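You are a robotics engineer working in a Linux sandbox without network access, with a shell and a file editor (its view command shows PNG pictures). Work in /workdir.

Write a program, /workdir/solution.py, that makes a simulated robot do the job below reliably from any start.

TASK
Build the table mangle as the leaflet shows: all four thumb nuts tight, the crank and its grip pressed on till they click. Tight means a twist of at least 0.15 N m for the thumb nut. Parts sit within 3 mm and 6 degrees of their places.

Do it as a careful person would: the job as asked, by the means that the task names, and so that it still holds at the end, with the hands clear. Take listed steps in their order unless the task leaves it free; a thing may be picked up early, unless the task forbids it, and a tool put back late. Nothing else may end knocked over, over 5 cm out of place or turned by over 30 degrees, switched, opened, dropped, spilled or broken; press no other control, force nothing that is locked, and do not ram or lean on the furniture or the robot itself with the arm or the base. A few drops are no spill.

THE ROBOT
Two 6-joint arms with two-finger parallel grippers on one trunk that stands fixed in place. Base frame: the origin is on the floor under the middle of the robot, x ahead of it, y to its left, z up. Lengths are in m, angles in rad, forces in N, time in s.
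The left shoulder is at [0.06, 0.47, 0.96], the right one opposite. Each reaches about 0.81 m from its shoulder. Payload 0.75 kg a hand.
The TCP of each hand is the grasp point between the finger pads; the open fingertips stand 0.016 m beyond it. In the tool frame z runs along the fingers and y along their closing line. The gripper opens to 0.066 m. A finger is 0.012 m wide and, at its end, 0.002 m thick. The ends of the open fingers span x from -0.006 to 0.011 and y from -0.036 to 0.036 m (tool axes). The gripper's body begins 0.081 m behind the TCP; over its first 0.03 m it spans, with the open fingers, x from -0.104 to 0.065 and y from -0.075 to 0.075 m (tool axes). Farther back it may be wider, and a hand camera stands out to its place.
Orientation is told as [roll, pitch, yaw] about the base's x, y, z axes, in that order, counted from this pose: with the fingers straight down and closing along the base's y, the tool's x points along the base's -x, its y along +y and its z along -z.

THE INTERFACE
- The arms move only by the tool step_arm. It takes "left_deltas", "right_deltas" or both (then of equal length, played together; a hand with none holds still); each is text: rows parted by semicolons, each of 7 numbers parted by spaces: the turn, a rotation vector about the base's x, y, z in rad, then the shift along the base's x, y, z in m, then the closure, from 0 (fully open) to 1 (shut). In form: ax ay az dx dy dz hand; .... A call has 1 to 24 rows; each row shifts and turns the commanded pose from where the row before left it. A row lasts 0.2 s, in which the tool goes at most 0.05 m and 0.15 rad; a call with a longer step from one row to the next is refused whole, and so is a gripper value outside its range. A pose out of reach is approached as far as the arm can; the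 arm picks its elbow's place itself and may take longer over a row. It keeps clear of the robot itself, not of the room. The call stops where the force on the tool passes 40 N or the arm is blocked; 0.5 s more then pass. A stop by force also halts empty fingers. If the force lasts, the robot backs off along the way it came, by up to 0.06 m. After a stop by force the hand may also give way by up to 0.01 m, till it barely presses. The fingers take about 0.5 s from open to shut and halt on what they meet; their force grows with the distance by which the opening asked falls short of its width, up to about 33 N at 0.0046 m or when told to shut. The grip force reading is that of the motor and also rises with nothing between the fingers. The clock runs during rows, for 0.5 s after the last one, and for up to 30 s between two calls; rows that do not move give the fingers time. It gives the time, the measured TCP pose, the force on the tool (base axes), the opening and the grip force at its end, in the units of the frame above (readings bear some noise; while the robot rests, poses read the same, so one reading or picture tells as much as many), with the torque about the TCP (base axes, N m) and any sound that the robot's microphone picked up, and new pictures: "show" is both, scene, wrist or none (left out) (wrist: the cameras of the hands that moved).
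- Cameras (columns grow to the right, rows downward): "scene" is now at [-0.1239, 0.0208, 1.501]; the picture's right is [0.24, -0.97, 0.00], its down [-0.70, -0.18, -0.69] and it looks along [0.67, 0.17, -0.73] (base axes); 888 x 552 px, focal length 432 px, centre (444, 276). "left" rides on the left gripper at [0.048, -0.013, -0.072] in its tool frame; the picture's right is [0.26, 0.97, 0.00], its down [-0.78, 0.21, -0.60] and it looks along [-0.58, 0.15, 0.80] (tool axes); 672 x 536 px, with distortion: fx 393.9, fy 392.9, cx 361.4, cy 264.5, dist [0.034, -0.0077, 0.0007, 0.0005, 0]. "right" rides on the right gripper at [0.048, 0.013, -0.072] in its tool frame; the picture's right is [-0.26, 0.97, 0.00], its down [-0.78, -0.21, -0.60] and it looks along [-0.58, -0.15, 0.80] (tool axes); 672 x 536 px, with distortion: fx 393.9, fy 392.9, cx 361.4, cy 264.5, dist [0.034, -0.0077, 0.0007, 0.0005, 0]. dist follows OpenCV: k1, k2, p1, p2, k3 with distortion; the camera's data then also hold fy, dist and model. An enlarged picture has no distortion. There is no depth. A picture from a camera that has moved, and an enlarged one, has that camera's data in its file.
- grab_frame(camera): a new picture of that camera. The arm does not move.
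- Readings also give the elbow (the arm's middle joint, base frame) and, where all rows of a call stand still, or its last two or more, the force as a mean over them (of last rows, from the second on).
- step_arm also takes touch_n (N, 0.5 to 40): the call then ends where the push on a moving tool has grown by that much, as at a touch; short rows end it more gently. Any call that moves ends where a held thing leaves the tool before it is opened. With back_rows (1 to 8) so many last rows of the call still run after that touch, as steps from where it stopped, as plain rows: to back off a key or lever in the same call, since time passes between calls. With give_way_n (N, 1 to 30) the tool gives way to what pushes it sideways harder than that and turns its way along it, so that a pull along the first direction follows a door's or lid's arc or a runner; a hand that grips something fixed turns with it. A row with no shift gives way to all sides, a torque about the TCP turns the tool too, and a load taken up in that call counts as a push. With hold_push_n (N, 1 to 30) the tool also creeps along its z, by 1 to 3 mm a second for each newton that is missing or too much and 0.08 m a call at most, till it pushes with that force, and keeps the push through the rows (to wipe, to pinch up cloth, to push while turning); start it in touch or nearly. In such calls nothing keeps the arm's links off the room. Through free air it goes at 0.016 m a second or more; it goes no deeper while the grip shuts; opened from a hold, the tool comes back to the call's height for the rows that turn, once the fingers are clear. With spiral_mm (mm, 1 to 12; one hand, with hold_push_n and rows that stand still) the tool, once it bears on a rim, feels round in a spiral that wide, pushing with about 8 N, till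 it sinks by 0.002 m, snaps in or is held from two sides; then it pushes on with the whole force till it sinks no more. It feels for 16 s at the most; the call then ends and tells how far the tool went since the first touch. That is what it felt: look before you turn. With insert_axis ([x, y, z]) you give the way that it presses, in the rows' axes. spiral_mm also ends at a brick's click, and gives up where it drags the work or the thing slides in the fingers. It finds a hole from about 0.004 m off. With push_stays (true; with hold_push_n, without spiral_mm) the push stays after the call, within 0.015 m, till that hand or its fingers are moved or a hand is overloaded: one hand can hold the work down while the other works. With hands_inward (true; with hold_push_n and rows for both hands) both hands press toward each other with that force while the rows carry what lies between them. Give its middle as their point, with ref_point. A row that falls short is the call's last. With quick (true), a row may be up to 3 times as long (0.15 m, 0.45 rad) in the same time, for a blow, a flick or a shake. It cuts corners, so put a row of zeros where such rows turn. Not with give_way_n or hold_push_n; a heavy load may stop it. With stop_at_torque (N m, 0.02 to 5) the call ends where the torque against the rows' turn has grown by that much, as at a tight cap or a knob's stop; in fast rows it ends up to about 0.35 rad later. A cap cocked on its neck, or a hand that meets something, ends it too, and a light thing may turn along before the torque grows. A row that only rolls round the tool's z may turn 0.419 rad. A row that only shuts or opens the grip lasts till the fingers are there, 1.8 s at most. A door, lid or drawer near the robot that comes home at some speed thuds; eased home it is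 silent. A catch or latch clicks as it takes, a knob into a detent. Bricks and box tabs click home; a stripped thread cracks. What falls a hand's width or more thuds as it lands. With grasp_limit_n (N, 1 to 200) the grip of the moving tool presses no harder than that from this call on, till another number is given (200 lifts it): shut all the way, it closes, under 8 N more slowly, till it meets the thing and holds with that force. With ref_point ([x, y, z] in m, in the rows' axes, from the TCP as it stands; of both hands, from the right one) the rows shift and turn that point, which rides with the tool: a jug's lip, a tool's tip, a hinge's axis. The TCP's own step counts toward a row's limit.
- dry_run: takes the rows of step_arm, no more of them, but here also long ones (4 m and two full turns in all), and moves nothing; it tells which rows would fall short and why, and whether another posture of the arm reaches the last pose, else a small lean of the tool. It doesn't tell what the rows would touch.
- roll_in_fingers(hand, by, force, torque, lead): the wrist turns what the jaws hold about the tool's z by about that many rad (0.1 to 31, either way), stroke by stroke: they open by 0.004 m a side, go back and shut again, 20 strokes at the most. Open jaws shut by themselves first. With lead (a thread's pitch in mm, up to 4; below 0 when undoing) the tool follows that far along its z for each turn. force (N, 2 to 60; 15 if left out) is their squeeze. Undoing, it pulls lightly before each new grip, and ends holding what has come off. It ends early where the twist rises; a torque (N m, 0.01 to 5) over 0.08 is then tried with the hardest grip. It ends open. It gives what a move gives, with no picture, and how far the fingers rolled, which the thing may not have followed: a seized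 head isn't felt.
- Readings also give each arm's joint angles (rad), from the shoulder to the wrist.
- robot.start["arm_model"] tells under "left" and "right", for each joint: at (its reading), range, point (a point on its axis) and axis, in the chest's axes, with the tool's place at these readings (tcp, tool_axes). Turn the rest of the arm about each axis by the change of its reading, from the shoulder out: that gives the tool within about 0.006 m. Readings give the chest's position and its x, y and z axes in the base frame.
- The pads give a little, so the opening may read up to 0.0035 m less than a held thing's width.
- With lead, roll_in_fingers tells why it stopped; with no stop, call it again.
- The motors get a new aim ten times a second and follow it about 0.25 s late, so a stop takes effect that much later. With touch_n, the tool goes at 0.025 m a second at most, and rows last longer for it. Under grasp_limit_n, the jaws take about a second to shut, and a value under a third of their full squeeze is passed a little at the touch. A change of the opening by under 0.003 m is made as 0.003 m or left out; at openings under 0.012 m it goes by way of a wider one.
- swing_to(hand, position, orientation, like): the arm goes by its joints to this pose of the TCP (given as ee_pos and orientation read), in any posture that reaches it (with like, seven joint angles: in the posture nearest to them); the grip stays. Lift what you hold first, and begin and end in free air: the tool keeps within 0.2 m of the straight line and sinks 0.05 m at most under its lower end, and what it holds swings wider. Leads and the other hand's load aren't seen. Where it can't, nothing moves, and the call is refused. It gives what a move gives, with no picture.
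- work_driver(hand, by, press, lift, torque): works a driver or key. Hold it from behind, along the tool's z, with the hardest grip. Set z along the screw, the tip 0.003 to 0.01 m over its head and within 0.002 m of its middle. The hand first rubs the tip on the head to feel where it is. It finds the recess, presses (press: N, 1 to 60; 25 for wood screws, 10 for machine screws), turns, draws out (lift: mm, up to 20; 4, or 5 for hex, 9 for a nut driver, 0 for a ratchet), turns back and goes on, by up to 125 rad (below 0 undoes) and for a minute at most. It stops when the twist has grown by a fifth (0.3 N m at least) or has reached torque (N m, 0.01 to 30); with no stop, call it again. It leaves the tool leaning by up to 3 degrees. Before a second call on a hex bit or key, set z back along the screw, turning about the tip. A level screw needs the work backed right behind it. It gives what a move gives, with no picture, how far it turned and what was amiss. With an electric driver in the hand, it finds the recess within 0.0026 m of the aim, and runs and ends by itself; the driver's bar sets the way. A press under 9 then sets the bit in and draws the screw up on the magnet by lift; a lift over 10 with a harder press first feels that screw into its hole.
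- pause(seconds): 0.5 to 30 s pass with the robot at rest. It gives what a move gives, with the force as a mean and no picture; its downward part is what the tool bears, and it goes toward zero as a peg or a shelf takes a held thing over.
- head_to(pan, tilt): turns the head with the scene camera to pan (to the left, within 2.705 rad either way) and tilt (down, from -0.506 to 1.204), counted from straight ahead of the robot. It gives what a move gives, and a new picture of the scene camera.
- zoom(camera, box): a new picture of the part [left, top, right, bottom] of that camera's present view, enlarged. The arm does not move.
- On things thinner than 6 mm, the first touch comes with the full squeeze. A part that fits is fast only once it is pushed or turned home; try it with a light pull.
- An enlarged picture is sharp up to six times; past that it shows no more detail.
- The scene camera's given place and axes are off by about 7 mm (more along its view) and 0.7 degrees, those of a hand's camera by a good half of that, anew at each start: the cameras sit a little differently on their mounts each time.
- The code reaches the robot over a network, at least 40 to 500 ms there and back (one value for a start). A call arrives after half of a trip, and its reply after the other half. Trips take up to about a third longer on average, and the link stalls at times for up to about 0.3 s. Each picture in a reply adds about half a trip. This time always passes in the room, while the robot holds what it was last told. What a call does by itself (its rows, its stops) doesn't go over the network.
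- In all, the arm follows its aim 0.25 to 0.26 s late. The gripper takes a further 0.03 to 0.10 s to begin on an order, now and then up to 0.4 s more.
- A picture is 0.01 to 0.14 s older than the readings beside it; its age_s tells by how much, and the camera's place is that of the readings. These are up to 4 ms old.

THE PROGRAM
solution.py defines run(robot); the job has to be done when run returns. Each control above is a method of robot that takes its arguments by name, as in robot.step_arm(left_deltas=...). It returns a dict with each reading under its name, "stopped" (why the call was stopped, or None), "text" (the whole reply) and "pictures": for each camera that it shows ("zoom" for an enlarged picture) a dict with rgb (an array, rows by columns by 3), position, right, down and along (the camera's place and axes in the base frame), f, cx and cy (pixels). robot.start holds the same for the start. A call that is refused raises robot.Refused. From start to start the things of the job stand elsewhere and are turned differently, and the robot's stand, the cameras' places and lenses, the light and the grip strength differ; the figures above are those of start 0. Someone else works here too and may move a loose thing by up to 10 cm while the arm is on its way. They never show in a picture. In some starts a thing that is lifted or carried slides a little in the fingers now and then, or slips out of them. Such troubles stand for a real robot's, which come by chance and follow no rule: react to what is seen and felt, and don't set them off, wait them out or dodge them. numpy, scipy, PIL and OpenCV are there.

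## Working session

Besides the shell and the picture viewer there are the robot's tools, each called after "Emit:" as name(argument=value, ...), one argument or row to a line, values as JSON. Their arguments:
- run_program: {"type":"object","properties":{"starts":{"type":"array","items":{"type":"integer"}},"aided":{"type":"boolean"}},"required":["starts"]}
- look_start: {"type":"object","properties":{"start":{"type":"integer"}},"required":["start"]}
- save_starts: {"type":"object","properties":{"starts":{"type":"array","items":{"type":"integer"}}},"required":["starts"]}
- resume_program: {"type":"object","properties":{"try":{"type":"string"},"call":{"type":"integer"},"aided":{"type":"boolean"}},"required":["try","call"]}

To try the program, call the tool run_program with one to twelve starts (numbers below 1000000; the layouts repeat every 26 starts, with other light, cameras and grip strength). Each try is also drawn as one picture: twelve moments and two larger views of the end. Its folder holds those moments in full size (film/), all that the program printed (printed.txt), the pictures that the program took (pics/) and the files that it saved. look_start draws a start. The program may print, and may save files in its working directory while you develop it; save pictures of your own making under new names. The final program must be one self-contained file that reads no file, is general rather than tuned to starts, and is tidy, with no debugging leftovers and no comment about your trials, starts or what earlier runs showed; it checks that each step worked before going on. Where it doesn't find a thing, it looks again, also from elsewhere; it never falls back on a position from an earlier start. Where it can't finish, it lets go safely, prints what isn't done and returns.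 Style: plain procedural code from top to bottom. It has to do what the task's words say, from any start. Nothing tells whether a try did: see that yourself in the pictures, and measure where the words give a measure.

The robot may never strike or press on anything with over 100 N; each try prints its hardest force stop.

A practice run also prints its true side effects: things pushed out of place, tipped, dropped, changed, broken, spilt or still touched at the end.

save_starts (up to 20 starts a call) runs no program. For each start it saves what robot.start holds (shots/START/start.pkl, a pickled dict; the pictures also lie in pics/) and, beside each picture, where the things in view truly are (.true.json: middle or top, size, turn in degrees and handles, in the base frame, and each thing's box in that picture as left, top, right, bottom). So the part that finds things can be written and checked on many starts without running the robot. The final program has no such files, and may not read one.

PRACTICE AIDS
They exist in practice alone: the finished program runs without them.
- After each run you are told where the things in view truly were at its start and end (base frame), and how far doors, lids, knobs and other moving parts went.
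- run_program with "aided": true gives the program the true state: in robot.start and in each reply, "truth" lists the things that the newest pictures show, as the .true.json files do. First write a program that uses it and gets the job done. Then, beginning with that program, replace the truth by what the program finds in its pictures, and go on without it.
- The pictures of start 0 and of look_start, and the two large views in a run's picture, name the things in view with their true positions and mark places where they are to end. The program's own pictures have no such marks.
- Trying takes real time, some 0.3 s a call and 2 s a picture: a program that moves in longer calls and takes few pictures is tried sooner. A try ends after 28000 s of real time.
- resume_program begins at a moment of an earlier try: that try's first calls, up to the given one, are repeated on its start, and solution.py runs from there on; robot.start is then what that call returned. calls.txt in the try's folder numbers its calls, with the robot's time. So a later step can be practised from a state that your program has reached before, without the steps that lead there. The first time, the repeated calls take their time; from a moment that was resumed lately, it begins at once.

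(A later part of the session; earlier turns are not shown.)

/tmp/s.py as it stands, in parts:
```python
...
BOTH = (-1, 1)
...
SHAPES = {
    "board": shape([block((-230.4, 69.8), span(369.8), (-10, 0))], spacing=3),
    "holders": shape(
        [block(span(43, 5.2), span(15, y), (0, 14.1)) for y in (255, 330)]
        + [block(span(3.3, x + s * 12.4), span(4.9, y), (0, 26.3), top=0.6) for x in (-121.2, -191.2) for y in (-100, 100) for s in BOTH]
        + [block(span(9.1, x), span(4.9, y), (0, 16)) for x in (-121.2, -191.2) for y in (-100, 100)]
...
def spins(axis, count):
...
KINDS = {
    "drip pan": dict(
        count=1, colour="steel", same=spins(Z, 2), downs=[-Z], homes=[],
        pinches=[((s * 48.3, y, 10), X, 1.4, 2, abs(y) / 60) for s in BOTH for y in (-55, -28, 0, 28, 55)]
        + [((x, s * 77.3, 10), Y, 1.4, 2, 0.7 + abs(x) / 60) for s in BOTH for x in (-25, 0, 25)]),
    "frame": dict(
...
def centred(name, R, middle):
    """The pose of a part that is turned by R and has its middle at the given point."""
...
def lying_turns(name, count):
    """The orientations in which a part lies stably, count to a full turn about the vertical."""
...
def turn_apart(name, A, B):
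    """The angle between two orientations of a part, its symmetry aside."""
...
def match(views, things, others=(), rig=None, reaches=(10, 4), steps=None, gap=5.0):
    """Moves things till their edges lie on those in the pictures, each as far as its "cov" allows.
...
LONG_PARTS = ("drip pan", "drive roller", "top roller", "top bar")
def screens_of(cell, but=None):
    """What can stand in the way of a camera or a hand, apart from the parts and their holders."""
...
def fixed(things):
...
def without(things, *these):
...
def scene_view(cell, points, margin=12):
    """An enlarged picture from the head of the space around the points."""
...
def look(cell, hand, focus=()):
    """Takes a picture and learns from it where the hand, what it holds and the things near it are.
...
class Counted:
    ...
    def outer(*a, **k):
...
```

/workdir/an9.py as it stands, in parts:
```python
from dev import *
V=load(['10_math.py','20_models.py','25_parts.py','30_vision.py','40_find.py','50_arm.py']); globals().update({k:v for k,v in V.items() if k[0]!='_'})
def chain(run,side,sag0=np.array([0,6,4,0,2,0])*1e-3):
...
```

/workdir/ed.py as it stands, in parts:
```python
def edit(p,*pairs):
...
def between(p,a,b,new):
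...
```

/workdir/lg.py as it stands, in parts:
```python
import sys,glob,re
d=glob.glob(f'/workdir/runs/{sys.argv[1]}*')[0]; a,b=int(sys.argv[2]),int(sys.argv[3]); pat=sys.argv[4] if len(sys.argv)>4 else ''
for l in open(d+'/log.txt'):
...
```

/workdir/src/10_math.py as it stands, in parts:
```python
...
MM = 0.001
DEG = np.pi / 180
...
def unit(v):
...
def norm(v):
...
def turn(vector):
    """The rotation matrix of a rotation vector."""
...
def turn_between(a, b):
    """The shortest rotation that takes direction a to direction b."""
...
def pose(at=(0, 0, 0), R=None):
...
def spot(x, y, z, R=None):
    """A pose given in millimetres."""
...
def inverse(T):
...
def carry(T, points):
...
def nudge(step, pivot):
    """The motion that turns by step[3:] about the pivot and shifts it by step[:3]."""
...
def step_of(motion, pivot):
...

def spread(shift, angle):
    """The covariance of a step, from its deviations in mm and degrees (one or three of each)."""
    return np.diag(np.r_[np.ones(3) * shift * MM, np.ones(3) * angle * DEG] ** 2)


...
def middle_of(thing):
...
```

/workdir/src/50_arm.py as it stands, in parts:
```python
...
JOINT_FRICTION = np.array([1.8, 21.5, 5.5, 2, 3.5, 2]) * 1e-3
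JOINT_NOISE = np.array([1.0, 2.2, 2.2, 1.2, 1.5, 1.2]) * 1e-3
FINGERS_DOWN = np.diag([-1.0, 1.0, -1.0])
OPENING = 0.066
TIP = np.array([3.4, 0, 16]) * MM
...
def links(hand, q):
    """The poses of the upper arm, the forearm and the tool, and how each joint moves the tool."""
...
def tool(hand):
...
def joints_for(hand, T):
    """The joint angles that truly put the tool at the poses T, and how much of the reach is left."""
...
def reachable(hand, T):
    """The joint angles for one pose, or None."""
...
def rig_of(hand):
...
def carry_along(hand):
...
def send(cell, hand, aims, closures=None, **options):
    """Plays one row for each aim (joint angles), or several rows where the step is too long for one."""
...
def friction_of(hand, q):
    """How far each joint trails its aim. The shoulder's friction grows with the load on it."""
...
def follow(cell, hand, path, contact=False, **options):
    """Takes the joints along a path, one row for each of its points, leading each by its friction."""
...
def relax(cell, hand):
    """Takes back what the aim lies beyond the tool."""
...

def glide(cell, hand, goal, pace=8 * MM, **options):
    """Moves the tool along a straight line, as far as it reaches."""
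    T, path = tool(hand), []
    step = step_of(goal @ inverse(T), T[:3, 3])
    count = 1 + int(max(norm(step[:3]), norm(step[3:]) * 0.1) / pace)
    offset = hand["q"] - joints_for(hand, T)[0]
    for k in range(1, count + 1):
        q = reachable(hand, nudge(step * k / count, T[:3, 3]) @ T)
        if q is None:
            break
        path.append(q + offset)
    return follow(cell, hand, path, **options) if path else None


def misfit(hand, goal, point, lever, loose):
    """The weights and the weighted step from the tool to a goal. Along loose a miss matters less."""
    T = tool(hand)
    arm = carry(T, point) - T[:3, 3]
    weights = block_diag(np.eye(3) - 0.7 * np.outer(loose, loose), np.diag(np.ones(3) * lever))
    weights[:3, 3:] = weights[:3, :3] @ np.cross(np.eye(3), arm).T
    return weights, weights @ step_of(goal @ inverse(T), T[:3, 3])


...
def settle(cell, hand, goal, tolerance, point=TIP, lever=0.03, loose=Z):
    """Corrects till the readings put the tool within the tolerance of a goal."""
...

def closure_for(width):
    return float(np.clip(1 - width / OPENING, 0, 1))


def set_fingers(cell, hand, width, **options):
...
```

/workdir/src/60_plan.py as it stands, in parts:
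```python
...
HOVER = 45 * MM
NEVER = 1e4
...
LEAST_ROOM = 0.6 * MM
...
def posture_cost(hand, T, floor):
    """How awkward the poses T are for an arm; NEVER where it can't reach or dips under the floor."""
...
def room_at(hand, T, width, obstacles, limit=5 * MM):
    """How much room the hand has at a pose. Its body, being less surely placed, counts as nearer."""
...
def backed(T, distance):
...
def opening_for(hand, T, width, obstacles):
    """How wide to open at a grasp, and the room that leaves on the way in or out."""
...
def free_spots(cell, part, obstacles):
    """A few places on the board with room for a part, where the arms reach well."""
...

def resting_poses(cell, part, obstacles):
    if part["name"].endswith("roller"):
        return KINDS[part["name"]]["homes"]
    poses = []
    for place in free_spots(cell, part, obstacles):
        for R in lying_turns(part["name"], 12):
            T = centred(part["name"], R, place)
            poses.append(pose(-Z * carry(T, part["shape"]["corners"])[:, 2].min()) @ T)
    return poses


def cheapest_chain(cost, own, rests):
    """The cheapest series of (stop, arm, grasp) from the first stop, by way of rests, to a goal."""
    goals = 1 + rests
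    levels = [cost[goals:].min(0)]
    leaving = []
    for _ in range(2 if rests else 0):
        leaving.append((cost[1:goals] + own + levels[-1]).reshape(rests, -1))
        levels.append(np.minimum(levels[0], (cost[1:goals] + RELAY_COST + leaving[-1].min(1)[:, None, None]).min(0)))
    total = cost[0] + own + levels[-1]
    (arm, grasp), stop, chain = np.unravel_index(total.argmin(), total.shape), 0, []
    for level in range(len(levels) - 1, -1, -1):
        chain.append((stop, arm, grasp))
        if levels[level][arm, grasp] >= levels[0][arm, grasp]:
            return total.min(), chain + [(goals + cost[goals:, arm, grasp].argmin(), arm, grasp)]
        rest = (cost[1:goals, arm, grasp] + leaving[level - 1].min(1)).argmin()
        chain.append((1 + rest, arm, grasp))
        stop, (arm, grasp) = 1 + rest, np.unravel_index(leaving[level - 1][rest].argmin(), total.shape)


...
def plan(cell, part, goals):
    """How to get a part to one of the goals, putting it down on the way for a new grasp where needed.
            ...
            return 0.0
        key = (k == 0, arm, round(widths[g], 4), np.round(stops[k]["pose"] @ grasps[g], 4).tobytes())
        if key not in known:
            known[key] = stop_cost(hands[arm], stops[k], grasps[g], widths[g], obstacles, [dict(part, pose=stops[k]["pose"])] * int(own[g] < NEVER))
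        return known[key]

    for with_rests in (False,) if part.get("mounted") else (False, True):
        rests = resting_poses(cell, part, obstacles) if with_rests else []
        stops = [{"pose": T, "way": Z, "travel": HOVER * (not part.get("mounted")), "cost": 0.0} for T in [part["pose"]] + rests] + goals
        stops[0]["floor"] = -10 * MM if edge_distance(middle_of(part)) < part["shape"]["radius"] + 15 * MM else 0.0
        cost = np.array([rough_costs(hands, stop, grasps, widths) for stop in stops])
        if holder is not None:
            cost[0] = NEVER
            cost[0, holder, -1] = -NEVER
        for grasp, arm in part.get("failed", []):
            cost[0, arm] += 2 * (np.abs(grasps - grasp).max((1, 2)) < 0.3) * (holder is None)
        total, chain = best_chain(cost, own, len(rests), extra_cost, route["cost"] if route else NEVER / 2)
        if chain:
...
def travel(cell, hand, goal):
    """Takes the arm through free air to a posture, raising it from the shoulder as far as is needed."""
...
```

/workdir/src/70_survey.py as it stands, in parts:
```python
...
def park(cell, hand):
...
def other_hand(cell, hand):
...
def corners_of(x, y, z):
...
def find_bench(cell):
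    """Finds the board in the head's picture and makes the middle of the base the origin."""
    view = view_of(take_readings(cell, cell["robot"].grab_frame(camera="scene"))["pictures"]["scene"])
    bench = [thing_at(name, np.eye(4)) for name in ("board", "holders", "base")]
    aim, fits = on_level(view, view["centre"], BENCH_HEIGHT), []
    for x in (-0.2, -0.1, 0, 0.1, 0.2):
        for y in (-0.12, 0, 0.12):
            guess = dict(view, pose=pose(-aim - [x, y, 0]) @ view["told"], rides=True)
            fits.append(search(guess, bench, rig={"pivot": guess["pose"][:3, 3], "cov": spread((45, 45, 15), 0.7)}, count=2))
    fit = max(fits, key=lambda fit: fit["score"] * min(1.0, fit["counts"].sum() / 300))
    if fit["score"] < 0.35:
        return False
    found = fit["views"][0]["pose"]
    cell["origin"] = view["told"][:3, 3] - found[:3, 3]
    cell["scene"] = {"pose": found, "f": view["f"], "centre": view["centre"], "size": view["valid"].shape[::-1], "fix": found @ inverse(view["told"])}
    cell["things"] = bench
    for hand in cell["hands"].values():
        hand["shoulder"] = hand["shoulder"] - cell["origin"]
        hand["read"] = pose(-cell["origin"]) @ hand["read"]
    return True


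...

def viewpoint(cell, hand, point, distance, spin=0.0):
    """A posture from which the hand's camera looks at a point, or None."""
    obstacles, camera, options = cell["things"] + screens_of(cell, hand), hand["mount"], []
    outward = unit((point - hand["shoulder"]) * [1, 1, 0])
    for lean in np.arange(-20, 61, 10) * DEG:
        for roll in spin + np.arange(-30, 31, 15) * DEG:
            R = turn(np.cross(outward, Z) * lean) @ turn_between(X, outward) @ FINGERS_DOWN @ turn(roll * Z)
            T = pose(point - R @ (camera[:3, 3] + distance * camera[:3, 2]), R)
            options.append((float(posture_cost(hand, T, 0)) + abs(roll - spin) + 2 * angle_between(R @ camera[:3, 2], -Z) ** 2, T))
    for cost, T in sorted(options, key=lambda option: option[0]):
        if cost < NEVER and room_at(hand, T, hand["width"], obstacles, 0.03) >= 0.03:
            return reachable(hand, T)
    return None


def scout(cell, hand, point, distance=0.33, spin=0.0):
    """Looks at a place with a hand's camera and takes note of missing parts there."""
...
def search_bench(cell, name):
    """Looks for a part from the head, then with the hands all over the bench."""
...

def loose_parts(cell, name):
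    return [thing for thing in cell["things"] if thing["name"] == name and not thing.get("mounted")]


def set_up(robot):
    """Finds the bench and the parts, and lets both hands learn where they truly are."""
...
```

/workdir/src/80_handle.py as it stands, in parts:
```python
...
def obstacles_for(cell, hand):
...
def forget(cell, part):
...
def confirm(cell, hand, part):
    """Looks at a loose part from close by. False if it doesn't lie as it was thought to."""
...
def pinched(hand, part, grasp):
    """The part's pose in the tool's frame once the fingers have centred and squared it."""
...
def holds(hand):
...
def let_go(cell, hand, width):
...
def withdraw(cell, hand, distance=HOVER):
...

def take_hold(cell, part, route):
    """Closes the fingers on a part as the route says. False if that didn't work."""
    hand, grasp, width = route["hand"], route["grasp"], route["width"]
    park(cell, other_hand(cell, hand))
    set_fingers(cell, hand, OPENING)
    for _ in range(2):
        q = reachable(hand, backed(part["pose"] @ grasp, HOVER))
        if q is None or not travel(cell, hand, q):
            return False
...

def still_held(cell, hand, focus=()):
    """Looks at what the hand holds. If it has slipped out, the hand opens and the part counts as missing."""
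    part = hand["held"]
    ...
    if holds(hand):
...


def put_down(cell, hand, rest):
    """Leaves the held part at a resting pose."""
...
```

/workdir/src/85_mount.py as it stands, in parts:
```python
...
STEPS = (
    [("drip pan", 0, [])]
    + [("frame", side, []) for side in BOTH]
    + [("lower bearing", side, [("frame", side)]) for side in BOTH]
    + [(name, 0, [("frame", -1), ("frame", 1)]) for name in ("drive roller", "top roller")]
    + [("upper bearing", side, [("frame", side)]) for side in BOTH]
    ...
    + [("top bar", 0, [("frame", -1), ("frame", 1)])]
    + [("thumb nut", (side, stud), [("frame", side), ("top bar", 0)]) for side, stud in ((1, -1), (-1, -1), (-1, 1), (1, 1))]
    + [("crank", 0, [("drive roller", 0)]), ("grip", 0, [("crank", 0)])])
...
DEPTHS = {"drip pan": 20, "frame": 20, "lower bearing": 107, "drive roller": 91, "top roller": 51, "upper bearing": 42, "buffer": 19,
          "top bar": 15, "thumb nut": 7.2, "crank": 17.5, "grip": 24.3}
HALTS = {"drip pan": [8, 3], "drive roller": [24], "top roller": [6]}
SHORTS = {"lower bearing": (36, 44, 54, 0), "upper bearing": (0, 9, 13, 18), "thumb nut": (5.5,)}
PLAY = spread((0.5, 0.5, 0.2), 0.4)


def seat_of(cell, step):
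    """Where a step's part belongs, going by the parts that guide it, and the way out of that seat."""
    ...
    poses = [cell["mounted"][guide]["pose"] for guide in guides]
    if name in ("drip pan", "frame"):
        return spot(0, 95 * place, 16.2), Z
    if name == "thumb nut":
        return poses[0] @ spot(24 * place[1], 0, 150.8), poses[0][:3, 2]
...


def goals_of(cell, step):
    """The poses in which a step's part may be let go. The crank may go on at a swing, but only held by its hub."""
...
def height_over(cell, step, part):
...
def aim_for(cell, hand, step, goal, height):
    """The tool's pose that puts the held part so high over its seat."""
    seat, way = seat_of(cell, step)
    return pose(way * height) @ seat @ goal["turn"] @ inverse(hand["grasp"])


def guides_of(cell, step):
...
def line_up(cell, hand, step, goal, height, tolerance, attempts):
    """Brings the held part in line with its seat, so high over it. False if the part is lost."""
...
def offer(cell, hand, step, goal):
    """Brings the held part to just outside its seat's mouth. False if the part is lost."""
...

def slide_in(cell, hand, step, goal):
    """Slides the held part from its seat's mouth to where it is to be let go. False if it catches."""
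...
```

```bash
cd /workdir && cp -r src src_bak1 && cat > /tmp/e1.py <<'EOF'
import sys; sys.path.insert(0,'/workdir')
from ed import *
# --- arm: trace / glide with a pivot
between('50_arm.py','def glide(','def misfit(','''def trace(cell, hand, poses, **options):
    """Moves the tool through the poses, as far as it reaches."""
    offset, path = hand["q"] - joints_for(hand, tool(hand))[0], []
    for T in poses:
        q = reachable(hand, T)
        if q is None:
            break
        path.append(q + offset)
    return follow(cell, hand, path, **options) if path else None


def glide(cell, hand, goal, pace=8 * MM, pivot=None, **options):
    """Moves the tool to a goal so that the pivot, by default the tool's own point, goes along a straight line."""
    T = tool(hand)
    pivot = T[:3, 3] if pivot is None else pivot
    step = step_of(goal @ inverse(T), pivot)
    count = 1 + int(max(norm(step[:3]), norm(step[3:]) * 0.1) / pace)
    return trace(cell, hand, [nudge(step * k / count, pivot) @ T for k in range(1, count + 1)], **options)


''')
edit('50_arm.py',('JOINT_NOISE = ','JOINT_STIFFNESS = np.array([160, 200, 200, 65, 125, 15.0])\nJOINT_NOISE = '),
('def closure_for(','''def push(cell, hand, force, point):
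    """Aims so far beyond where the tool is that the soft joints put a force on a point."""
    torque = links(hand, hand["q"])[3].T @ np.r_[force, np.cross(point - tool(hand)[:3, 3], force)]
    aim = hand["q"] + torque / JOINT_STIFFNESS + 0.7 * np.sign(torque) * friction_of(hand, hand["q"])
    return send(cell, hand, [(hand["aim"] + aim) / 2, aim, aim, aim])


def closure_for('''))
edit('10_math.py',('def spread(','''def about(point, vector):
    """The motion that turns by a rotation vector about a point."""
    return nudge(np.r_[0, 0, 0, vector], point)


def spread('''))
# --- plan
edit('60_plan.py',('''"travel": HOVER * (not part.get("mounted")), "cost": 0.0} for T in [part["pose"]] + rests] + goals
''','''"travel": HOVER, "cost": 0.0} for T in [part["pose"]] + rests] + goals
        stops[0]["travel"] = 0.0 if part.get("mounted") else part.get("lift", HOVER)
'''))
# --- handling
between('80_handle.py','def take_hold(','def still_held(','''def reach_for(cell, hand, part, grasp, width):
    """Brings the open fingers round a part. False if the part isn't as it was thought to be."""
    park(cell, other_hand(cell, hand))
    set_fingers(cell, hand, OPENING)
    for _ in range(2):
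        q = reachable(hand, backed(part["pose"] @ grasp, HOVER))
        if q is None or not travel(cell, hand, q):
            return False
        if norm(rig_of(hand)["cov"].diagonal()[:3]) < (9 * MM) ** 2:
            break
        look(cell, hand)
    if not (look(cell, hand, [part]) if part.get("mounted") or "lift" in part else confirm(cell, hand, part)):
        return False
    opening, room = opening_for(hand, part["pose"] @ grasp, width, obstacles_for(cell, hand))
    if room < 0.5 * MM:
        return False
    set_fingers(cell, hand, opening)
    for distance in (16 * MM, 0):
        glide(cell, hand, backed(part["pose"] @ grasp, distance), 6 * MM)
        for _ in range(3):
            if not look(cell, hand, [part]) or part["score"] < 0.25 and part["count"] > 30:
                withdraw(cell, hand, HOVER - distance)
                return False
            goal, loose = backed(part["pose"] @ grasp, distance), tool(hand)[:3, 2] if distance else tool(hand)[:3, 1] * 0.5
            miss = norm(misfit(hand, goal, TIP, 0.02, loose)[1])
            if miss > 1.0 * MM:
                settle(cell, hand, goal, 0.8 * MM, TIP, 0.02, loose)
            if miss < 3 * MM:
                break
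    return True


def pick(cell, part, route):
    """Takes a part as the route says and lifts it. False if that didn't work."""
    hand, grasp, width = route["hand"], route["grasp"], route["width"]
    part.setdefault("failed", []).append((grasp, list(cell["hands"]).index(hand["side"])))
    if not reach_for(cell, hand, part, grasp, width):
        part.pop("lift", None)
        return False
    opening = hand["width"]
    hand.update(pinch=width, grasp=pinched(hand, part, grasp))
    set_fingers(cell, hand, 0.0)
    if not holds(hand) or hand["width"] > width + 3 * MM:
        let_go(cell, hand, opening)
        withdraw(cell, hand)
        return False
    R = block_diag(*[tool(hand)[:3, :3]] * 2)
    hand["held"] = part
    part.update(rides=True, failed=[], leaning=False, best=0.6, cov=R @ spread((1.2, 0.5, 1.2), (2.5, 3, 1.5)) @ R.T)
    carry_along(hand)
    glide(cell, hand, pose(part.pop("lift", HOVER) * Z) @ tool(hand), 6 * MM)
    return still_held(cell, hand)


''')
open('/workdir/src/80_handle.py','a').write('''

def set_aside(cell, hand):
    """Lowers the held part onto a free spot just as it hangs, and lets go."""
    part, obstacles = hand["held"], obstacles_for(cell, hand)
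    rests = [lowered(part["name"], yaw @ part["pose"][:3, :3], place) for place in free_spots(cell, part, obstacles) for yaw in spins(Z, 12)]
    rests = [pose(height * MM * Z) @ T for height in (0, 5, 12) for T in rests]
    for rest in rests:
        T = rest @ inverse(hand["grasp"])
        if hand["held"] and posture_cost(hand, pose(HOVER * Z) @ T, 0) < NEVER and room_at(hand, T, hand["pinch"] + 6 * MM, obstacles) > LEAST_ROOM:
            put_down(cell, hand, rest)
    part["leaning"] = True
''')
between('60_plan.py','def resting_poses(','def cheapest_chain(','''def lowered(name, R, place):
    """The pose of a part, turned by R, that touches the board at a place."""
    T = centred(name, R, place)
    return pose(-Z * carry(T, SHAPES[name]["corners"])[:, 2].min()) @ T


def resting_poses(cell, part, obstacles):
    if part["name"].endswith("roller"):
        return KINDS[part["name"]]["homes"]
    return [lowered(part["name"], R, place) for place in free_spots(cell, part, obstacles) for R in lying_turns(part["name"], 12)]


''')
EOF
python /tmp/e1.py
cat > src/83_nuts.py <<'EOF'


# ---------------------------------------------------------------- turning the thumb nuts

PITCH = 1.0 * MM
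NUT_WIDTH = 21.6 * MM
NUT_OPENING = 29.5 * MM
NUT_POINT = np.array([2.8, 0, 16]) * MM
ORBIT = 0.3
ROLL_FRICTION = 0.06
TIGHT = 0.2


def around_nut(nut, R):
    """The tool's pose, turned by R, that has the nut between the fingertips."""
    return pose(carry(nut["pose"], 7.5 * MM * Z) - R @ NUT_POINT, R)


def orbit(cell, hand, nut, angle, sink=0.0):
    """Swings the tool clockwise round a nut's axis."""
    centre = middle_of(nut)
    return glide(cell, hand, pose(-sink * Z) @ about(centre, -angle * nut["pose"][:3, 2]) @ tool(hand), 6 * MM, centre, contact=True)


def turning_stance(cell, nut):
    """The hand that turns a nut, and its orientation: as upright as its reach allows."""
    obstacles, options = without(cell["things"], nut) + screens_of(cell)[:3], []
    for hand in cell["hands"].values():
        outward = unit((middle_of(nut) - hand["shoulder"]) * [1, 1, 0])
        for lean in np.arange(0, 64, 3) * DEG:
            for yaw in np.arange(-60, 61, 15) * DEG:
                R = turn(yaw * Z) @ turn(np.cross(outward, Z) * lean) @ turn_between(X, outward) @ FINGERS_DOWN
                poses = np.array([around_nut(nut, turn(angle * Z) @ R) for angle in (-ORBIT, 0, ORBIT)])
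                options.append((posture_cost(hand, poses, 0).max() + 8 * lean + 0.3 * abs(yaw), hand, R, poses))
    for cost, hand, R, poses in sorted(options, key=lambda option: option[0]):
        if cost < NEVER and all(room_at(hand, T, NUT_OPENING, obstacles) > 2 * MM for T in poses):
            return hand, R
    return None, None


def swing_room(cell, hand, nut, R):
    """How far the wrist may roll each way with the fingertips staying on the nut's rim."""
    obstacles = without(obstacles_for(cell, hand), nut)
    for swing in np.arange(0.8, 0.25, -0.05):
        poses = [around_nut(nut, R) @ pose(R=turn(share * swing * Z)) for share in (-1, -0.5, 0.5, 1)]
        if all(abs(T[2, 1]) < 0.22 and room_at(hand, T, NUT_OPENING, obstacles) > 1.5 * MM for T in poses):
            return swing
    return 0.25


def watch_nut(cell, hand, nut):
    """How high the nut stands over the top bar, or None if the pictures don't show it on its stud."""
    bar = cell["mounted"]["top bar", 0]
    for _ in range(2):
        nut["cov"] = spread((0.7, 0.7, 1.2), 1.5)
        if look(cell, hand, [nut]) and nut["score"] > 0.3:
            return carry(inverse(bar["pose"]), nut["pose"][:3, 3])[2] - 7.8 * MM
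    return None


def spin(cell, hand, nut, R, drop):
    """Spins a nut down its thread by about so much, in quick strokes of the wrist with a light grip."""
    loose, light = closure_for(NUT_OPENING), closure_for(NUT_WIDTH - 3 * MM)
    swing = swing_room(cell, hand, nut, R)
    strokes = 2 if swing > 0.41 else 3
    rolls, closures = zip(*([(-swing, loose), (-swing, light), (swing, light), (swing, light), (swing, loose)] * strokes + [(0, loose)]))
    gain = 0.75 * strokes * 2 * swing * -R[2, 2] / (2 * np.pi) * PITCH
    for _ in range(int(np.ceil(drop / gain))):
        settle(cell, hand, around_nut(nut, R), 1.4 * MM, NUT_POINT, 0.01, 0.5 * Z)
        send(cell, hand, [hand["aim"] + [0, 0, 0, 0, 0, hand["sign"] * roll] for roll in rolls], closures, quick=True)


def wrench(cell, hand, nut, R):
    """One stroke round the nut's own axis with the hardest grip. Gives the twist that it took."""
    start = around_nut(nut, turn(ORBIT * Z) @ R) @ pose(-0.8 * MM * X)
    glide(cell, hand, start, 10 * MM, middle_of(nut))
    settle(cell, hand, start, 1.2 * MM, NUT_POINT, 0.01, 0.5 * Z)
    set_fingers(cell, hand, 0.0)
    twists = [0.0, 0.0]
    while len(twists) < 6 and hand["width"] > NUT_WIDTH - 2.5 * MM and min(twists[-2:]) < TIGHT:
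        orbit(cell, hand, nut, ORBIT / 2)
        twists.append((-hand["wrench"][3:] @ hand["read"][:3, 2] - ROLL_FRICTION) / -R[2, 2])
    let_go(cell, hand, NUT_OPENING)
    glide(cell, hand, around_nut(nut, R), 10 * MM, middle_of(nut))
    return max(np.convolve(twists, [0.5, 0.5]))


def screw_on(cell, nut):
    """Turns a nut that stands on its stud down and tight. False if that doesn't work."""
    hand, R = turning_stance(cell, nut)
    nut["cov"] = spread((0.7, 0.7, 1.2), 1.5)
    if hand is None or not reach_for(cell, hand, nut, inverse(nut["pose"]) @ around_nut(nut, R), NUT_WIDTH):
        return False
    set_fingers(cell, hand, NUT_OPENING)
    heights, tight = [], False
    while not tight and len(heights) < 30:
        height = watch_nut(cell, hand, nut)
        if height is None or len(heights) >= 5 and min(heights[-2:] + [height]) > 5.2 * MM:
            break
        heights.append(height)
        stalled = len(heights) > 3 and height > heights[-4] - 0.4 * MM and height < 3 * MM
        if not nut.get("tight"):
            spin(cell, hand, nut, R, 0.8 * MM)
        if height < 1.3 * MM or stalled or nut.pop("tight", False):
            tight = watch_nut(cell, hand, nut) is not None and wrench(cell, hand, nut, R) >= TIGHT and wrench(cell, hand, nut, R) >= TIGHT
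            nut["tight"] = tight
    withdraw(cell, hand)
    return tight
EOF
cat > /tmp/e2.py <<'EOF'
import sys; sys.path.insert(0,'/workdir')
from ed import *
edit('85_mount.py',('HALTS = {"drip pan": [8, 3], "drive roller": [24], "top roller": [6]}','HALTS = {"drip pan": [8, 3], "drive roller": [24], "top roller": [6], "buffer": [11.5]}'),
('''    if name in ("drip pan", "frame"):
        return spot(0, 95 * place, 16.2), Z
''','''    if name in ("drip pan", "frame"):
        return poses[0] @ spot(0, 95 * place, 16.2), Z
'''),
('''    [("drip pan", 0, [])]
    + [("frame", side, []) for side in BOTH]
''','''    [("drip pan", 0, [("base", 0)])]
    + [("frame", side, [("base", 0)]) for side in BOTH]
'''),
('for side, stud in ((1, -1), (-1, -1), (-1, 1), (1, 1))]','for stud in (1, -1) for side in BOTH]'),
('''    return pose(way * height) @ seat @ goal["turn"] @ inverse(hand["grasp"])''','''    return pose(way * height + hand["held"].get("allowance", 0) + goal.get("dither", 0)) @ seat @ goal["turn"] @ inverse(hand["grasp"])'''),
('PLAY = spread((0.5, 0.5, 0.2), 0.4)\n','''PUSH_FITS = ("crank", "grip")
PLAY = spread((0.5, 0.5, 0.2), 0.4)
'''))
between('85_mount.py','def slide_in(',None,'''def off_line(cell, step, part):
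    """How far the part's mouth lies to the side of the way into its seat."""
    seat, way = seat_of(cell, step)
    return norm(np.cross(part["pose"][:3, 3] - seat[:3, 3], way))


def slide_to(cell, hand, step, goal, height):
    """Slides the held part in to a height. Where it catches, it is eased off and tried a little to one side."""
    part, way = hand["held"], seat_of(cell, step)[1]
    pace = 2.5 * MM if height > (DEPTHS[step[0]] - 8) * MM or step[0] in PUSH_FITS else 5 * MM
    for attempt in range(5):
        glide(cell, hand, aim_for(cell, hand, step, goal, height - min(attempt, 3) * 2 * MM), pace, contact=True)
        relax(cell, hand)
        if not still_held(cell, hand, guides_of(cell, step)):
            return False
        now = height_over(cell, step, part)
        if now < height + 4 * MM and (step[0] != "thumb nut" or off_line(cell, step, part) < 1.3 * MM) or "snap" in cell["sounds"]:
            return True
        if attempt:
            goal["tries"] = goal.get("tries", 0) + 1
            goal["dither"] = turn(way * 2.4 * goal["tries"]) @ unit(np.cross(way, X)) * min(0.3 * goal["tries"], 1.3) * MM
            glide(cell, hand, pose(way * 2.5 * MM) @ tool(hand), 2.5 * MM, contact=True)
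            if not line_up(cell, hand, step, goal, now + 2 * MM, 0.6 * MM, 3):
                return False
    return False


def press_on(cell, hand, step):
    """Presses the held part home, harder and harder, till it clicks. False if it doesn't."""
    for force in range(3, 34, 3):
        if "snap" in cell["sounds"] or push(cell, hand, -force * seat_of(cell, step)[1], hand["held"]["pose"][:3, 3])["stopped"]:
            break
    relax(cell, hand)
    return "snap" in cell["sounds"]


def slide_in(cell, hand, step, goal):
    """Slides the held part from its seat's mouth to where it is to be let go. False if it catches."""
    name, halts = step[0], [halt * MM for halt in HALTS.get(step[0], [])]
    end = 3 * MM if name in PUSH_FITS else goal["short"] - 1.5 * MM
    cell["sounds"] = ""
    for height in [h for h in [(DEPTHS[name] - 7) * MM] + halts if h > end] + [end]:
        if not slide_to(cell, hand, step, goal, height):
            return name == "buffer" and bool(hand["held"]) and height_over(cell, step, hand["held"]) < 6 * MM
        if height in halts and not line_up(cell, hand, step, goal, height, 0.9 * MM, 2):
            return False
    if name == "thumb nut":
        orbit(cell, hand, hand["held"], 0.7, MM)
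    return name not in PUSH_FITS or press_on(cell, hand, step)


def insert(cell, hand, step, goal):
    """Takes the held part to its seat and into it. False if it is lost or doesn't go in."""
    part, guides, depth = hand["held"], guides_of(cell, step), DEPTHS[step[0]]
    for guide in guides:
        guide["cov"] = play_of(guide)
    q = reachable(hand, aim_for(cell, hand, step, goal, (depth + 25) * MM))
    if q is None or not travel(cell, hand, q) or not still_held(cell, hand, guides):
        return False
    for _ in range(3):
        if not offer(cell, hand, step, goal):
            return False
        if slide_in(cell, hand, step, goal):
            return True
        if hand["held"]:
            glide(cell, hand, pose(seat_of(cell, step)[1] * ((depth + 12) * MM - height_over(cell, step, part))) @ tool(hand), 5 * MM)
        if not hand["held"] or not still_held(cell, hand, guides):
            return False
    return False


def play_of(thing):
    """The covariance of a mounted thing's step. The crank may also swing round its hub."""
    axis = thing["pose"][:3, 1]
    swing = np.r_[np.cross(axis, middle_of(thing) - thing["pose"][:3, 3]), axis] * 4 * DEG * (thing["name"] == "crank")
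    return spread((0.3, 0.3, 0.02), (0.02, 0.02, 0.1)) if thing["name"] == "base" else PLAY + np.outer(swing, swing)


def swing_of(seat, crank):
    """The angle by which the crank's arm stands from straight down."""
    arm = seat[:3, :3].T @ crank["pose"][:3, 2]
    return np.arctan2(arm[0], arm[2])


def misplacement(cell, step, part):
    """The shift and the angle between a part and its seat."""
    seat, name = seat_of(cell, step)[0], step[0]
    seat = seat @ pose(R=turn(swing_of(seat, part) * Y)) if name == "crank" else seat
    turns = [np.eye(3)] + [turn(np.pi * Z)] * (name == "top roller")
    return middle_of(part) - carry(seat, part["shape"]["middle"]), min(turn_apart(name, part["pose"][:3, :3], seat[:3, :3] @ R) for R in turns)


def seated(cell, step, part):
    """Whether a part that was let go sits well enough to go on. Pan and top roller have play, and are to lie in its middle."""
    (shift, angle), name = misplacement(cell, step, part), step[0]
    part["checks"] = part.get("checks", 0) + 1
    if name == "thumb nut":
        return norm(shift[:2]) < 2.5 * MM and shift[2] < 9 * MM and angle < 10 * DEG
    if name == "buffer":
        shift[2] = max(0.0, shift[2] - 4 * MM)
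    if name in ("drip pan", "top roller") and part["checks"] < 5:
        part["allowance"] = np.clip(part.get("allowance", 0) - 0.6 * shift * [name == "drip pan", 1, 0], -2.5 * MM, 2.5 * MM)
        if norm(shift[:2]) > 1.8 * MM if name == "drip pan" else abs(shift[1]) > 1.2 * MM:
            return False
    return name in PUSH_FITS or (norm(shift) < 2.5 * MM and angle < 5 * DEG if part["checks"] < 3 else norm(shift) < 4.5 * MM and angle < 8 * DEG)


def fit_part(cell, hand, step, goal):
    """Puts the held part into its seat, lets go and checks how it sits."""
    part, name = hand["held"], step[0]
    if not insert(cell, hand, step, goal):
        return False
    let_go(cell, hand, opening_for(hand, tool(hand), hand["pinch"], obstacles_for(cell, hand))[0])
    seat, way = seat_of(cell, step)
    if name in ("drip pan", "top roller"):
        part.update(pose=pose(misplacement(cell, step, part)[0] * [1, 1, 0]) @ seat, cov=spread((1.2, 1.5, 1), 0.8))
    elif name == "crank":
        part["pose"] = seat @ pose(R=turn(swing_of(seat, part) * Y))
        part["cov"] = play_of(part)
    else:
        part.update(pose=pose(way * 6 * MM * (name == "thumb nut")) @ seat, cov=spread(0.8, 0.8) + np.pad(np.outer(way, way), (0, 3)) * (2 * MM) ** 2)
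    withdraw(cell, hand)
    look(cell, hand, [part])
    if name in LONG_PARTS:
        inspect(cell, [part])
    part["mounted"] = seated(cell, step, part) and (name != "thumb nut" or screw_on(cell, part))
    if part["mounted"]:
        part["cov"] = play_of(part)
        cell["mounted"][step[:2]] = part
    else:
        part["lift"] = max(HOVER, (DEPTHS[name] + 15) * MM - height_over(cell, step, part))
    return part["mounted"]


def do_step(cell, step):
    """Fetches a step's part and mounts it, trying again where something goes amiss."""
    name, hopeless = step[0], 0
    for _ in range(20):
        holder = next((hand for hand in cell["hands"].values() if hand["held"]), None)
        if not loose_parts(cell, name):
            search_bench(cell, name)
        parts = [holder["held"]] if holder else [part for part in loose_parts(cell, name) if "lift" in part] or loose_parts(cell, name)
        routes = [(route, part) for part in parts for route in [plan(cell, part, goals_of(cell, step))] if route]
        if not routes:
            hopeless += 1
            if hopeless > 3:
                break
            if holder:
                set_aside(cell, holder)
            else:
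                look_again(cell, parts)
            continue
        route, part = min(routes, key=lambda option: option[0]["cost"] + option[1]["leaning"])
        if not holder:
            pick(cell, part, route)
        elif "turn" not in route["stop"]:
            put_down(cell, holder, route["stop"]["pose"])
        elif fit_part(cell, holder, step, route["stop"]):
            return True
    return False


def hang_crank(cell):
    """Turns the crank by its grip till its arm points straight down. False if it doesn't get there."""
    crank, grip = cell["mounted"]["crank", 0], cell["mounted"]["grip", 0]
    for _ in range(5):
        seat = seat_of(cell, STEPS[-2])[0]
        swing, hub, axis = swing_of(seat, crank), crank["pose"][:3, 3], seat[:3, 1]
        if abs(swing) < 3 * DEG:
            return True
        goals = [{"pose": about(hub, -share * swing * axis) @ grip["pose"] @ pose(R=turn((share * swing + twist) * Y)), "way": Z, "travel": 0.0,
                  "cost": 8 * (1 - share) + abs(twist), "share": share, "twist": twist} for share in (1, 0.5) for twist in np.arange(-1, 1.1, 0.25)]
        route = plan(cell, grip, goals)
        if route is None or not reach_for(cell, route["hand"], grip, route["grasp"], route["width"]):
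            continue
        hand, goal, centre, opening = route["hand"], route["stop"], middle_of(grip), route["hand"]["width"]
        set_fingers(cell, hand, route["width"] - 3 * MM)
        arc = [pose(carry(about(hub, -k * goal["share"] * swing * axis), centre) - centre) @ about(centre, k * goal["twist"] * axis) @ tool(hand)
               for k in np.linspace(0, 1, 3 + int(abs(swing) / 0.08))[1:]]
        trace(cell, hand, arc, contact=True)
        settle(cell, hand, arc[-1], 0.8 * MM, TIP, 0.005, axis)
        let_go(cell, hand, opening)
        arm = hub - carry(tool(hand) @ inverse(route["grasp"]), grip["shape"]["middle"])
        crank["pose"] = seat @ pose(R=turn(np.arctan2(arm[0], arm[2]) * Y))
        grip["pose"] = seat_of(cell, STEPS[-1])[0]
        withdraw(cell, hand)
        crank["cov"], grip["cov"] = play_of(crank), spread(2, 1)
        look(cell, hand, [crank, grip])
    return False


def finish(cell):
    """Goes over the nuts once more, hangs the crank and looks the mangle over. Gives what is amiss."""
    amiss = ["a thumb nut isn't tight" for key, nut in cell["mounted"].items() if key[0] == "thumb nut" and not screw_on(cell, nut)]
    amiss += ["the crank doesn't hang down"] * (not hang_crank(cell))
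    inspect(cell, [cell["mounted"][step[:2]] for step in STEPS])
    for step in STEPS:
        shift, angle = misplacement(cell, step, cell["mounted"][step[:2]])
        amiss += ["the %s seems to sit off its place" % step[0]] * bool(norm(shift) > 3 * MM or angle > 6 * DEG)
    return amiss
''')
edit('70_survey.py',('''    cell["things"] = bench
''','''    cell["things"], cell["mounted"]["base", 0] = bench, bench[2]
'''),
('def viewpoint(','''def inspect(cell, parts):
    """Looks from the head at how mounted parts sit, with both arms out of the way."""
    for hand in cell["hands"].values():
        park(cell, hand)
    things = parts + fixed(without(cell["things"], *parts))
    views = [dict(scene_view(cell, carry(cell["mounted"]["base", 0]["pose"], corners_of((-60, 60), y, (0, 150)))), rides=True) for y in ((-150, 0), (0, 115))]
    fit = match(views, things, screens_of(cell), {"pivot": views[0]["pose"][:3, 3], "cov": spread(1.5, 0.1)}, (10, 6, 4))
    for part, found, score, count in zip(parts, fit["things"], fit["scores"], fit["counts"]):
        if count > 30 and score > 0.28:
            part["pose"] = found["pose"]


def viewpoint('''),
('def loose_parts(','''def look_again(cell, parts):
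    """Forgets parts that can't be taken as they seem to lie, and looks at their places from close by."""
    for part in parts:
        point = middle_of(part)
        forget(cell, part)
        for spin in (0, 1.2, -1.2):
            if not any(norm(middle_of(thing) - point) < 0.03 for thing in loose_parts(cell, part["name"])):
                scout(cell, min(cell["hands"].values(), key=lambda hand: norm(point - hand["shoulder"])), point, 0.24, spin)


def loose_parts('''))
EOF
python /tmp/e2.py; cat > src/99_run.py <<'EOF'


def run(robot):
    cell = set_up(robot)
    if cell is None:
        print("Not done: the bench wasn't found, so nothing is mounted.")
        return
    for index, step in enumerate(STEPS):
        if not do_step(cell, step):
            amiss = ["the %s isn't mounted" % later[0] for later in STEPS[index:]]
            break
    else:
        amiss = finish(cell)
    for hand in cell["hands"].values():
        if hand["held"]:
            set_aside(cell, hand)
        park(cell, hand)
    print("Not done: %s." % "; ".join(amiss) if amiss else "The mangle is built.")
EOF
grep -n "heard" -r runs/027*/log.txt | head -5; python lg.py 027 900 1300 "height|REP" | tail -32
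```

```text
64: 950 1243  TEXT step_arm heard: snap
65: 950 1243  REP push 15 [  -9.5 -114.7   90.6] aim-q [ 41. -25. -18.  -4. -26.   8.] W [ -7.1 -25.   -5.6] w 21.2 [('heard', 'snap')]
 953 height 3.0 [-1.6 -3. 0.4] [0.4 -117.2 -1.] base [-1.8 -1.3 0] ~ guide [2.4 7.9 76.8] [-3. -0.2 0.7]
 954 REP push 22 [-8.7 -114.5 92.3] aim-q [0 0 0 0 0 0] W [-5.2 -7.9 2.8] w 21.2 [('stops so far', '1, the hardest at 40 N')]
 955 height 3.9 [-2.5 -3.9 0.8] [0.1 -117.4 -1.2] base [-1.6 -1.7 0] ~ guide [3. 7.8 76.9] [-3.1 -0.2 1.]
 956 REP push 26 [-9. -115. 91.4] aim-q [0 0 0 0 0 0] W [1.2 3.4 -0.6] w 20.9 [('stops so far', '2, the hardest at 40 N')]
 957 height 4.2 [-2.8 -4.2 0.4] [-0.5 -118.1 0] base [-1.4 -1.6 0] ~ guide [3. 7.4 77.] [-2.7 -0.2 1.]
 962 height [-2.8 -4.2 -0.3] [-0.5 -118. 0]
 981 height 26.4 [-0.3 -26.4 -0.3] [-1.1 74.6 -0.4] base [-1.2 -1.1 0.2] [-0.1 -0.3 0.1] guide [1.9 -110. 82.4] [-1. -117.8 3.4]
 982 REP in 18.3 [41.5 -175.3 116.5] aim-q [7. 5. -17. 10. 3. -9.] W [0.6 -0.1 -1.] w 20.5 [('stops so far', '2, the hardest at 40 N')]
 983 height 24.6 [-4.1 -24.6 -0.3] [-0.8 75.4 0.4] base [-1.2 -1.1 0.2] [-0.1 -0.3 0.1] guide [1.9 -110. 82.4] [-1. -117.8 3.4]
 984 REP in 8 [46.7 -173.1 113.3] aim-q [19. 0 -14. 10. -11. 3.] W [-12.3 -20.4 -2.2] w 20.5 [('stops so far', '2, the hardest at 40 N')]
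 985 height 22.6 [-8. -22.6 -2.8] [-1.5 75.3 1.4] base [-1.2 -1.1 0.2] [-0.1 -0.3 0.1] guide [1.9 -110. 82.4] [-1. -117.8 3.4]
 986 REP in 4 [49.4 -172.5 111.5] aim-q [25. -3. -11. 9. -15. 6.] W [-3.8 -10.3 -2.7] w 20.5 [('stops so far', '2, the hardest at 40 N')]
 987 height 24.3 [-7.5 -24.3 -5.] [-2.8 75.4 2.2] base [-1.2 -1.1 0.2] [-0.1 -0.3 0.1] guide [1.5 -110.2 82.6] [-0.1 -117.5 3.7]
 988 REP in 0 [52.5 -174.1 111.2] aim-q [0 0 0 0 0 0] W [-5.1 -7.2 0.6] w 20.5 [('stops so far', '3, the hardest at 40 N')]
 989 height 26.6 [-15. -26.6 -7.2] [-0.4 75.6 1.4] base [-1.2 -1.1 0.2] [-0.1 -0.3 0.1] guide [1.5 -110.2 82.6] [-0.1 -117.5 3.7]
 990 REP push 3 [52.2 -176.6 104.6] aim-q [11. -19. -19. 7. 4. -8.] W [4.4 2.2 -6.4] w 20.5 [('stops so far', '3, the hardest at 40 N')]
 991 height 29.3 [-19.6 -29.3 -4.7] [0 75.9 1.4] base [-1.2 -1.1 0.2] [-0.1 -0.3 0.1] guide [-0.1 -108.2 82.5] [-0.1 -117.6 3.8]
 992 REP push 6 [52.9 -176.2 104.6] aim-q [21. -19. -10. 10. -2. -2.] W [14.8 10.9 -3.9] w 20.5 [('stops so far', '3, the hardest at 40 N')]
 993 height 28.6 [-19.6 -28.6 -5.4] [0.4 75.6 1.1] base [-1.2 -1.1 0.2] [-0.1 -0.3 0.1] guide [-0.1 -108.2 82.5] [-0.1 -117.6 3.8]
 994 REP push 9 [53.1 -176.1 105.1] aim-q [30. -19. -12. 13. -14. -7.] W [13. 5.6 -3.8] w 20.5 [('stops so far', '3, the hardest at 40 N')]
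 995 height 28.8 [-19.3 -28.8 -5.7] [0.3 75.6 0.8] base [-1.2 -1.1 0.2] [-0.1 -0.3 0.1] guide [-0.1 -107.8 82.4] [-0.2 -117.6 3.8]
 996 REP push 12 [53.2 -175.7 105.5] aim-q [40. -19. -19. 19. -11. -6.] W [15.4 5.7 -2.4] w 20.5 [('stops so far', '3, the hardest at 40 N')]
 997 height 28.4 [-18.9 -28.4 -6.] [0.6 75.4 0.7] base [-1.2 -1.1 0.2] [-0.1 -0.3 0.1] guide [-0.1 -107.8 82.4] [-0.2 -117.6 3.8]
 998 REP push 15 [53.2 -175.4 105.2] aim-q [50. -22. -17. 15. -21. 1.] W [17.1 4.6 -5.2] w 20.5 [('stops so far', '3, the hardest at 40 N')]
 999 height 27.9 [-19.2 -27.9 -6.1] [0.8 75.4 0.7] base [-1.2 -1.1 0.2] [-0.1 -0.3 0.1] guide [-0.1 -107.8 82.4] [-0.2 -117.6 3.8]
1000 REP push 18 [53.6 -174.8 105.1] aim-q [60. -21. -23. 22. -21. 1.] W [9.7 -7.7 -4.8] w 20.5 [('stops so far', '3, the hardest at 40 N')]
1001 height 27.3 [-19.3 -27.3 -6.4] [1.2 75.1 0.9] base [-1.2 -1.1 0.2] [-0.1 -0.3 0.1] guide [-0.1 -107.8 82.4] [-0.2 -117.6 3.8]
1002 REP push 22 [54.9 -173.8 106.] aim-q [73. -23. -23. 24. -27. -1.] W [15.6 -4.4 -3.8] w 20.5 [('stops so far', '3, the hardest at 40 N')]
1003 height 26.6 [-18.8 -26.6 -7.5] [1.7 74.8 1.1] base [-1.2 -1.1 0.2] [-0.1 -0.3 0.1] guide [-0.1 -107.8 82.4] [-0.2 -117.6 3.8]
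1004 REP push 26 [57. -172.8 107.2] aim-q [90. -25. -24. 21. -27. 6.] W [7.5 -18.9 -4.6] w 20.5 [('stops so far', '3, the hardest at 40 N')]
1005 height 19.2 [-14.4 -19.2 -11.6] [1. 74.4 2.3] base [-1.2 -1.1 0.2] [-0.1 -0.3 0.1] guide [-0.6 -109.5 82.5] [-0.2 -117.5 3.7]
1010 height [-18.2 -20.7 -9.4] [-3.6 75.2 3.6]
```

```bash
cd /workdir && for r in 016_start1 016_start4 016_start2; do grep -B1 "seated" runs/$r/log.txt | grep look | sed 's/.*| //' | cut -c1-80 | head -14; done; python lg.py 027 930 951 "height|REP" | cut -c1-150
```

```text
drip pan 0.65/483 [-0.2 -0.3 -0.5] [0.3 0.1 0.1]
frame 0.69/176 [-0.1 -0.2  0.6] [ 0.1 -0.2 -0.1]
frame 0.62/389 [ 0.  -0.1  0.2] [-0.1 -0.1  0.3]
lower bea 0.77/84 [-0.6 -0.2  0.9] [ 0.1 -0.2  0.4]
lower bea 0.71/63 [0.4 0.  0.9] [0.3 0.  0.1]
drive rol 0.79/460 [ 0.9 -0.4  0.2] [-0.1  0.1 -0. ]
top rolle 0.79/444 [-0.4 -0.  -0.2] [-0.2 -0.  -0. ]
upper bea 0.80/81 [-0.5  0.1  1.1] [ 0.1 -0.3 -0.3]
upper bea 0.71/101 [0.2 0.  0.6] [0.1 0.4 0.2]
buffer 0.81/67 [-0.3  0.7  0.7] [-0.2 -0.   0.1]
buffer 0.80/92 [0.2 0.1 2.5] [ 0.2 -0.4  0.3]
buffer 0.83/91 [ 0.  -0.6  2.6] [ 0.3 -0.3  0.1]
buffer 0.80/93 [-0.1 -0.1  2.9] [ 0.1 -0.4  0.3]
buffer 0.79/92 [ 0.1 -1.   2.7] [ 0.3 -0.2  0.3]
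drip pan 0.63/434 [ 0.2 -1.   0. ] [ 0.2  0.2 -0. ]
frame 0.64/365 [ 0.8 -0.8 -2.1] [ 0.8  1.1 -0.3]
frame 0.64/373 [-0.1 -0.4 -0.2] [-0.3 -0.1  0.3]
lower bea 0.65/66 [ 0.2 -0.2  0.6] [ 0.2 -0.1 -0. ]
lower bea 0.63/75 [0.1 0.  0.6] [ 0.1  0.1 -0.1]
drive rol 0.77/433 [ 0.3  1.7 -0.6] [-0.2  0.  -0.2]
top rolle 0.67/414 [-0.8  1.6 -0.4] [-0.  -0.1  0. ]
upper bea 0.76/74 [0.2 0.4 1.2] [-0.   0.2 -0. ]
upper bea 0.66/124 [-0.7  0.2  0.3] [ 0.1 -0.4  0.3]
buffer 0.81/68 [ 0.4 -0.3  2.3] [-0.2  0.1  0.2]
buffer 0.79/89 [ 0.8 -0.1  2.3] [-0.2  0.3 -0.1]
drip pan 0.65/461 [-0.2  0.1 -0.5] [ 0.1  0.3 -0. ]
frame 0.70/405 [-0.5  0.1 -0.2] [-0.1 -0.2  0. ]
frame 0.64/349 [ 0.  -0.  -0.2] [-0.3  0.   0.1]
lower bea 0.68/77 [-0.2  0.1  0.3] [ 0.4  0.2 -0.1]
 933 height 23.1 [0.3 -23.1 0.3] [0 -114.5 -0.3] base ~ ~ guide [0.6 1.1 76.6] [0.4 -0.2 0]
 934 REP in 14 [-10. -132.8 84.8] aim-q [1. 1. 0 3. -2. -3.] W [-1.7 -4.6 -2.9] w 20.9 []
 935 height 13.9 [1.1 -13.9 0.6] [0 -114.7 -0.3] base ~ ~ guide [0.6 1. 76.8] [0.4 -0.2 0]
 936 REP in 8 [-9.9 -126.4 84.8] aim-q [0 -1. 4. 1. -3. 3.] W [-3.4 -4.1 -2.9] w 20.9 []
 937 height 8.1 [1. -8.1 0.3] [-0.3 -114.8 0.1] base ~ ~ guide [0.6 1. 76.8] [0.4 -0.2 0]
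 938 REP in 4 [-10. -124.5 84.] aim-q [2. 2. -6. 9. 0 -5.] W [-4.9 -8.6 -2.2] w 20.9 []
 939 height 5.9 [0.8 -5.9 0.1] [-0.3 -114.8 0.2] base ~ ~ guide [0.6 1. 76.8] [0.4 -0.2 0]
 940 REP in 0 [-9.1 -121.3 83.7] aim-q [3. -1. -1. 6. -7. 1.] W [-6.8 -14.1 -0.2] w 20.9 []
 941 height 2.9 [1.6 -2.9 -0.5] [-0.5 -114.8 0.3] base ~ ~ guide [0.5 1.1 76.8] [0.4 -0.2 0]
 942 REP push 3 [-9.6 -119.2 85.9] aim-q [8. -17. -2. -1. -5. 4.] W [-5.9 -14.8 -5.9] w 20.9 []
 943 height 2.9 [0.4 -2.9 0.3] [0.6 -115.1 -0.4] base [-0.9 -0.1 0] [-0.3 0.1 -0.1] guide [0.8 3.1 76.8] [-0.4 -0.2 0.2]
 944 REP push 6 [-10.2 -117.7 87.7] aim-q [15. -19. -8. 1. -12. 2.] W [-2. -9.7 -6.2] w 20.9 []
 945 height 3.1 [-0.7 -3.1 0.6] [0.7 -115.5 -0.6] base [-1.5 -1.2 0] [-0.5 0.2 -0.1] guide [1.3 4.9 76.8] [-1. -0.2 0.3]
 946 REP push 9 [-9.8 -116.6 88.1] aim-q [26. -23. -9. -5. -15. 8.] W [-5.5 -18.8 -5.1] w 20.9 []
 947 height 3.1 [-0.5 -3.1 0.6] [0.7 -116. -0.5] base [-1.7 -1.1 0] [-0.4 0.2 -0.1] guide [1.4 5.7 76.8] [-1.4 -0.2 0.3]
 948 REP push 12 [-9.2 -115.7 89.9] aim-q [34. -24. -11. -8. -23. 4.] W [-4.1 -20.6 -5.2] w 20.9 []
 949 height 2.6 [-0.5 -2.6 0.6] [0.6 -116.3 -1.1] base [-1.7 -1.2 0] [-0.4 0.2 -0.1] guide [1.8 5.8 76.8] [-2. -0.2 0.4]
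 950 REP push 15 [-9.5 -114.7 90.6] aim-q [41. -25. -18. -4. -26. 8.] W [-7.1 -25. -5.6] w 21.2 [('heard', 'snap')]
 951 height 2.7 [-1.4 -2.7 0.4] [0.5 -116.8 -1.] base [-1.9 -1.5 0] [-0.3 0.1 0.1] guide [2.1 7. 76.8] [-2.6 -0.2 0.6]
```

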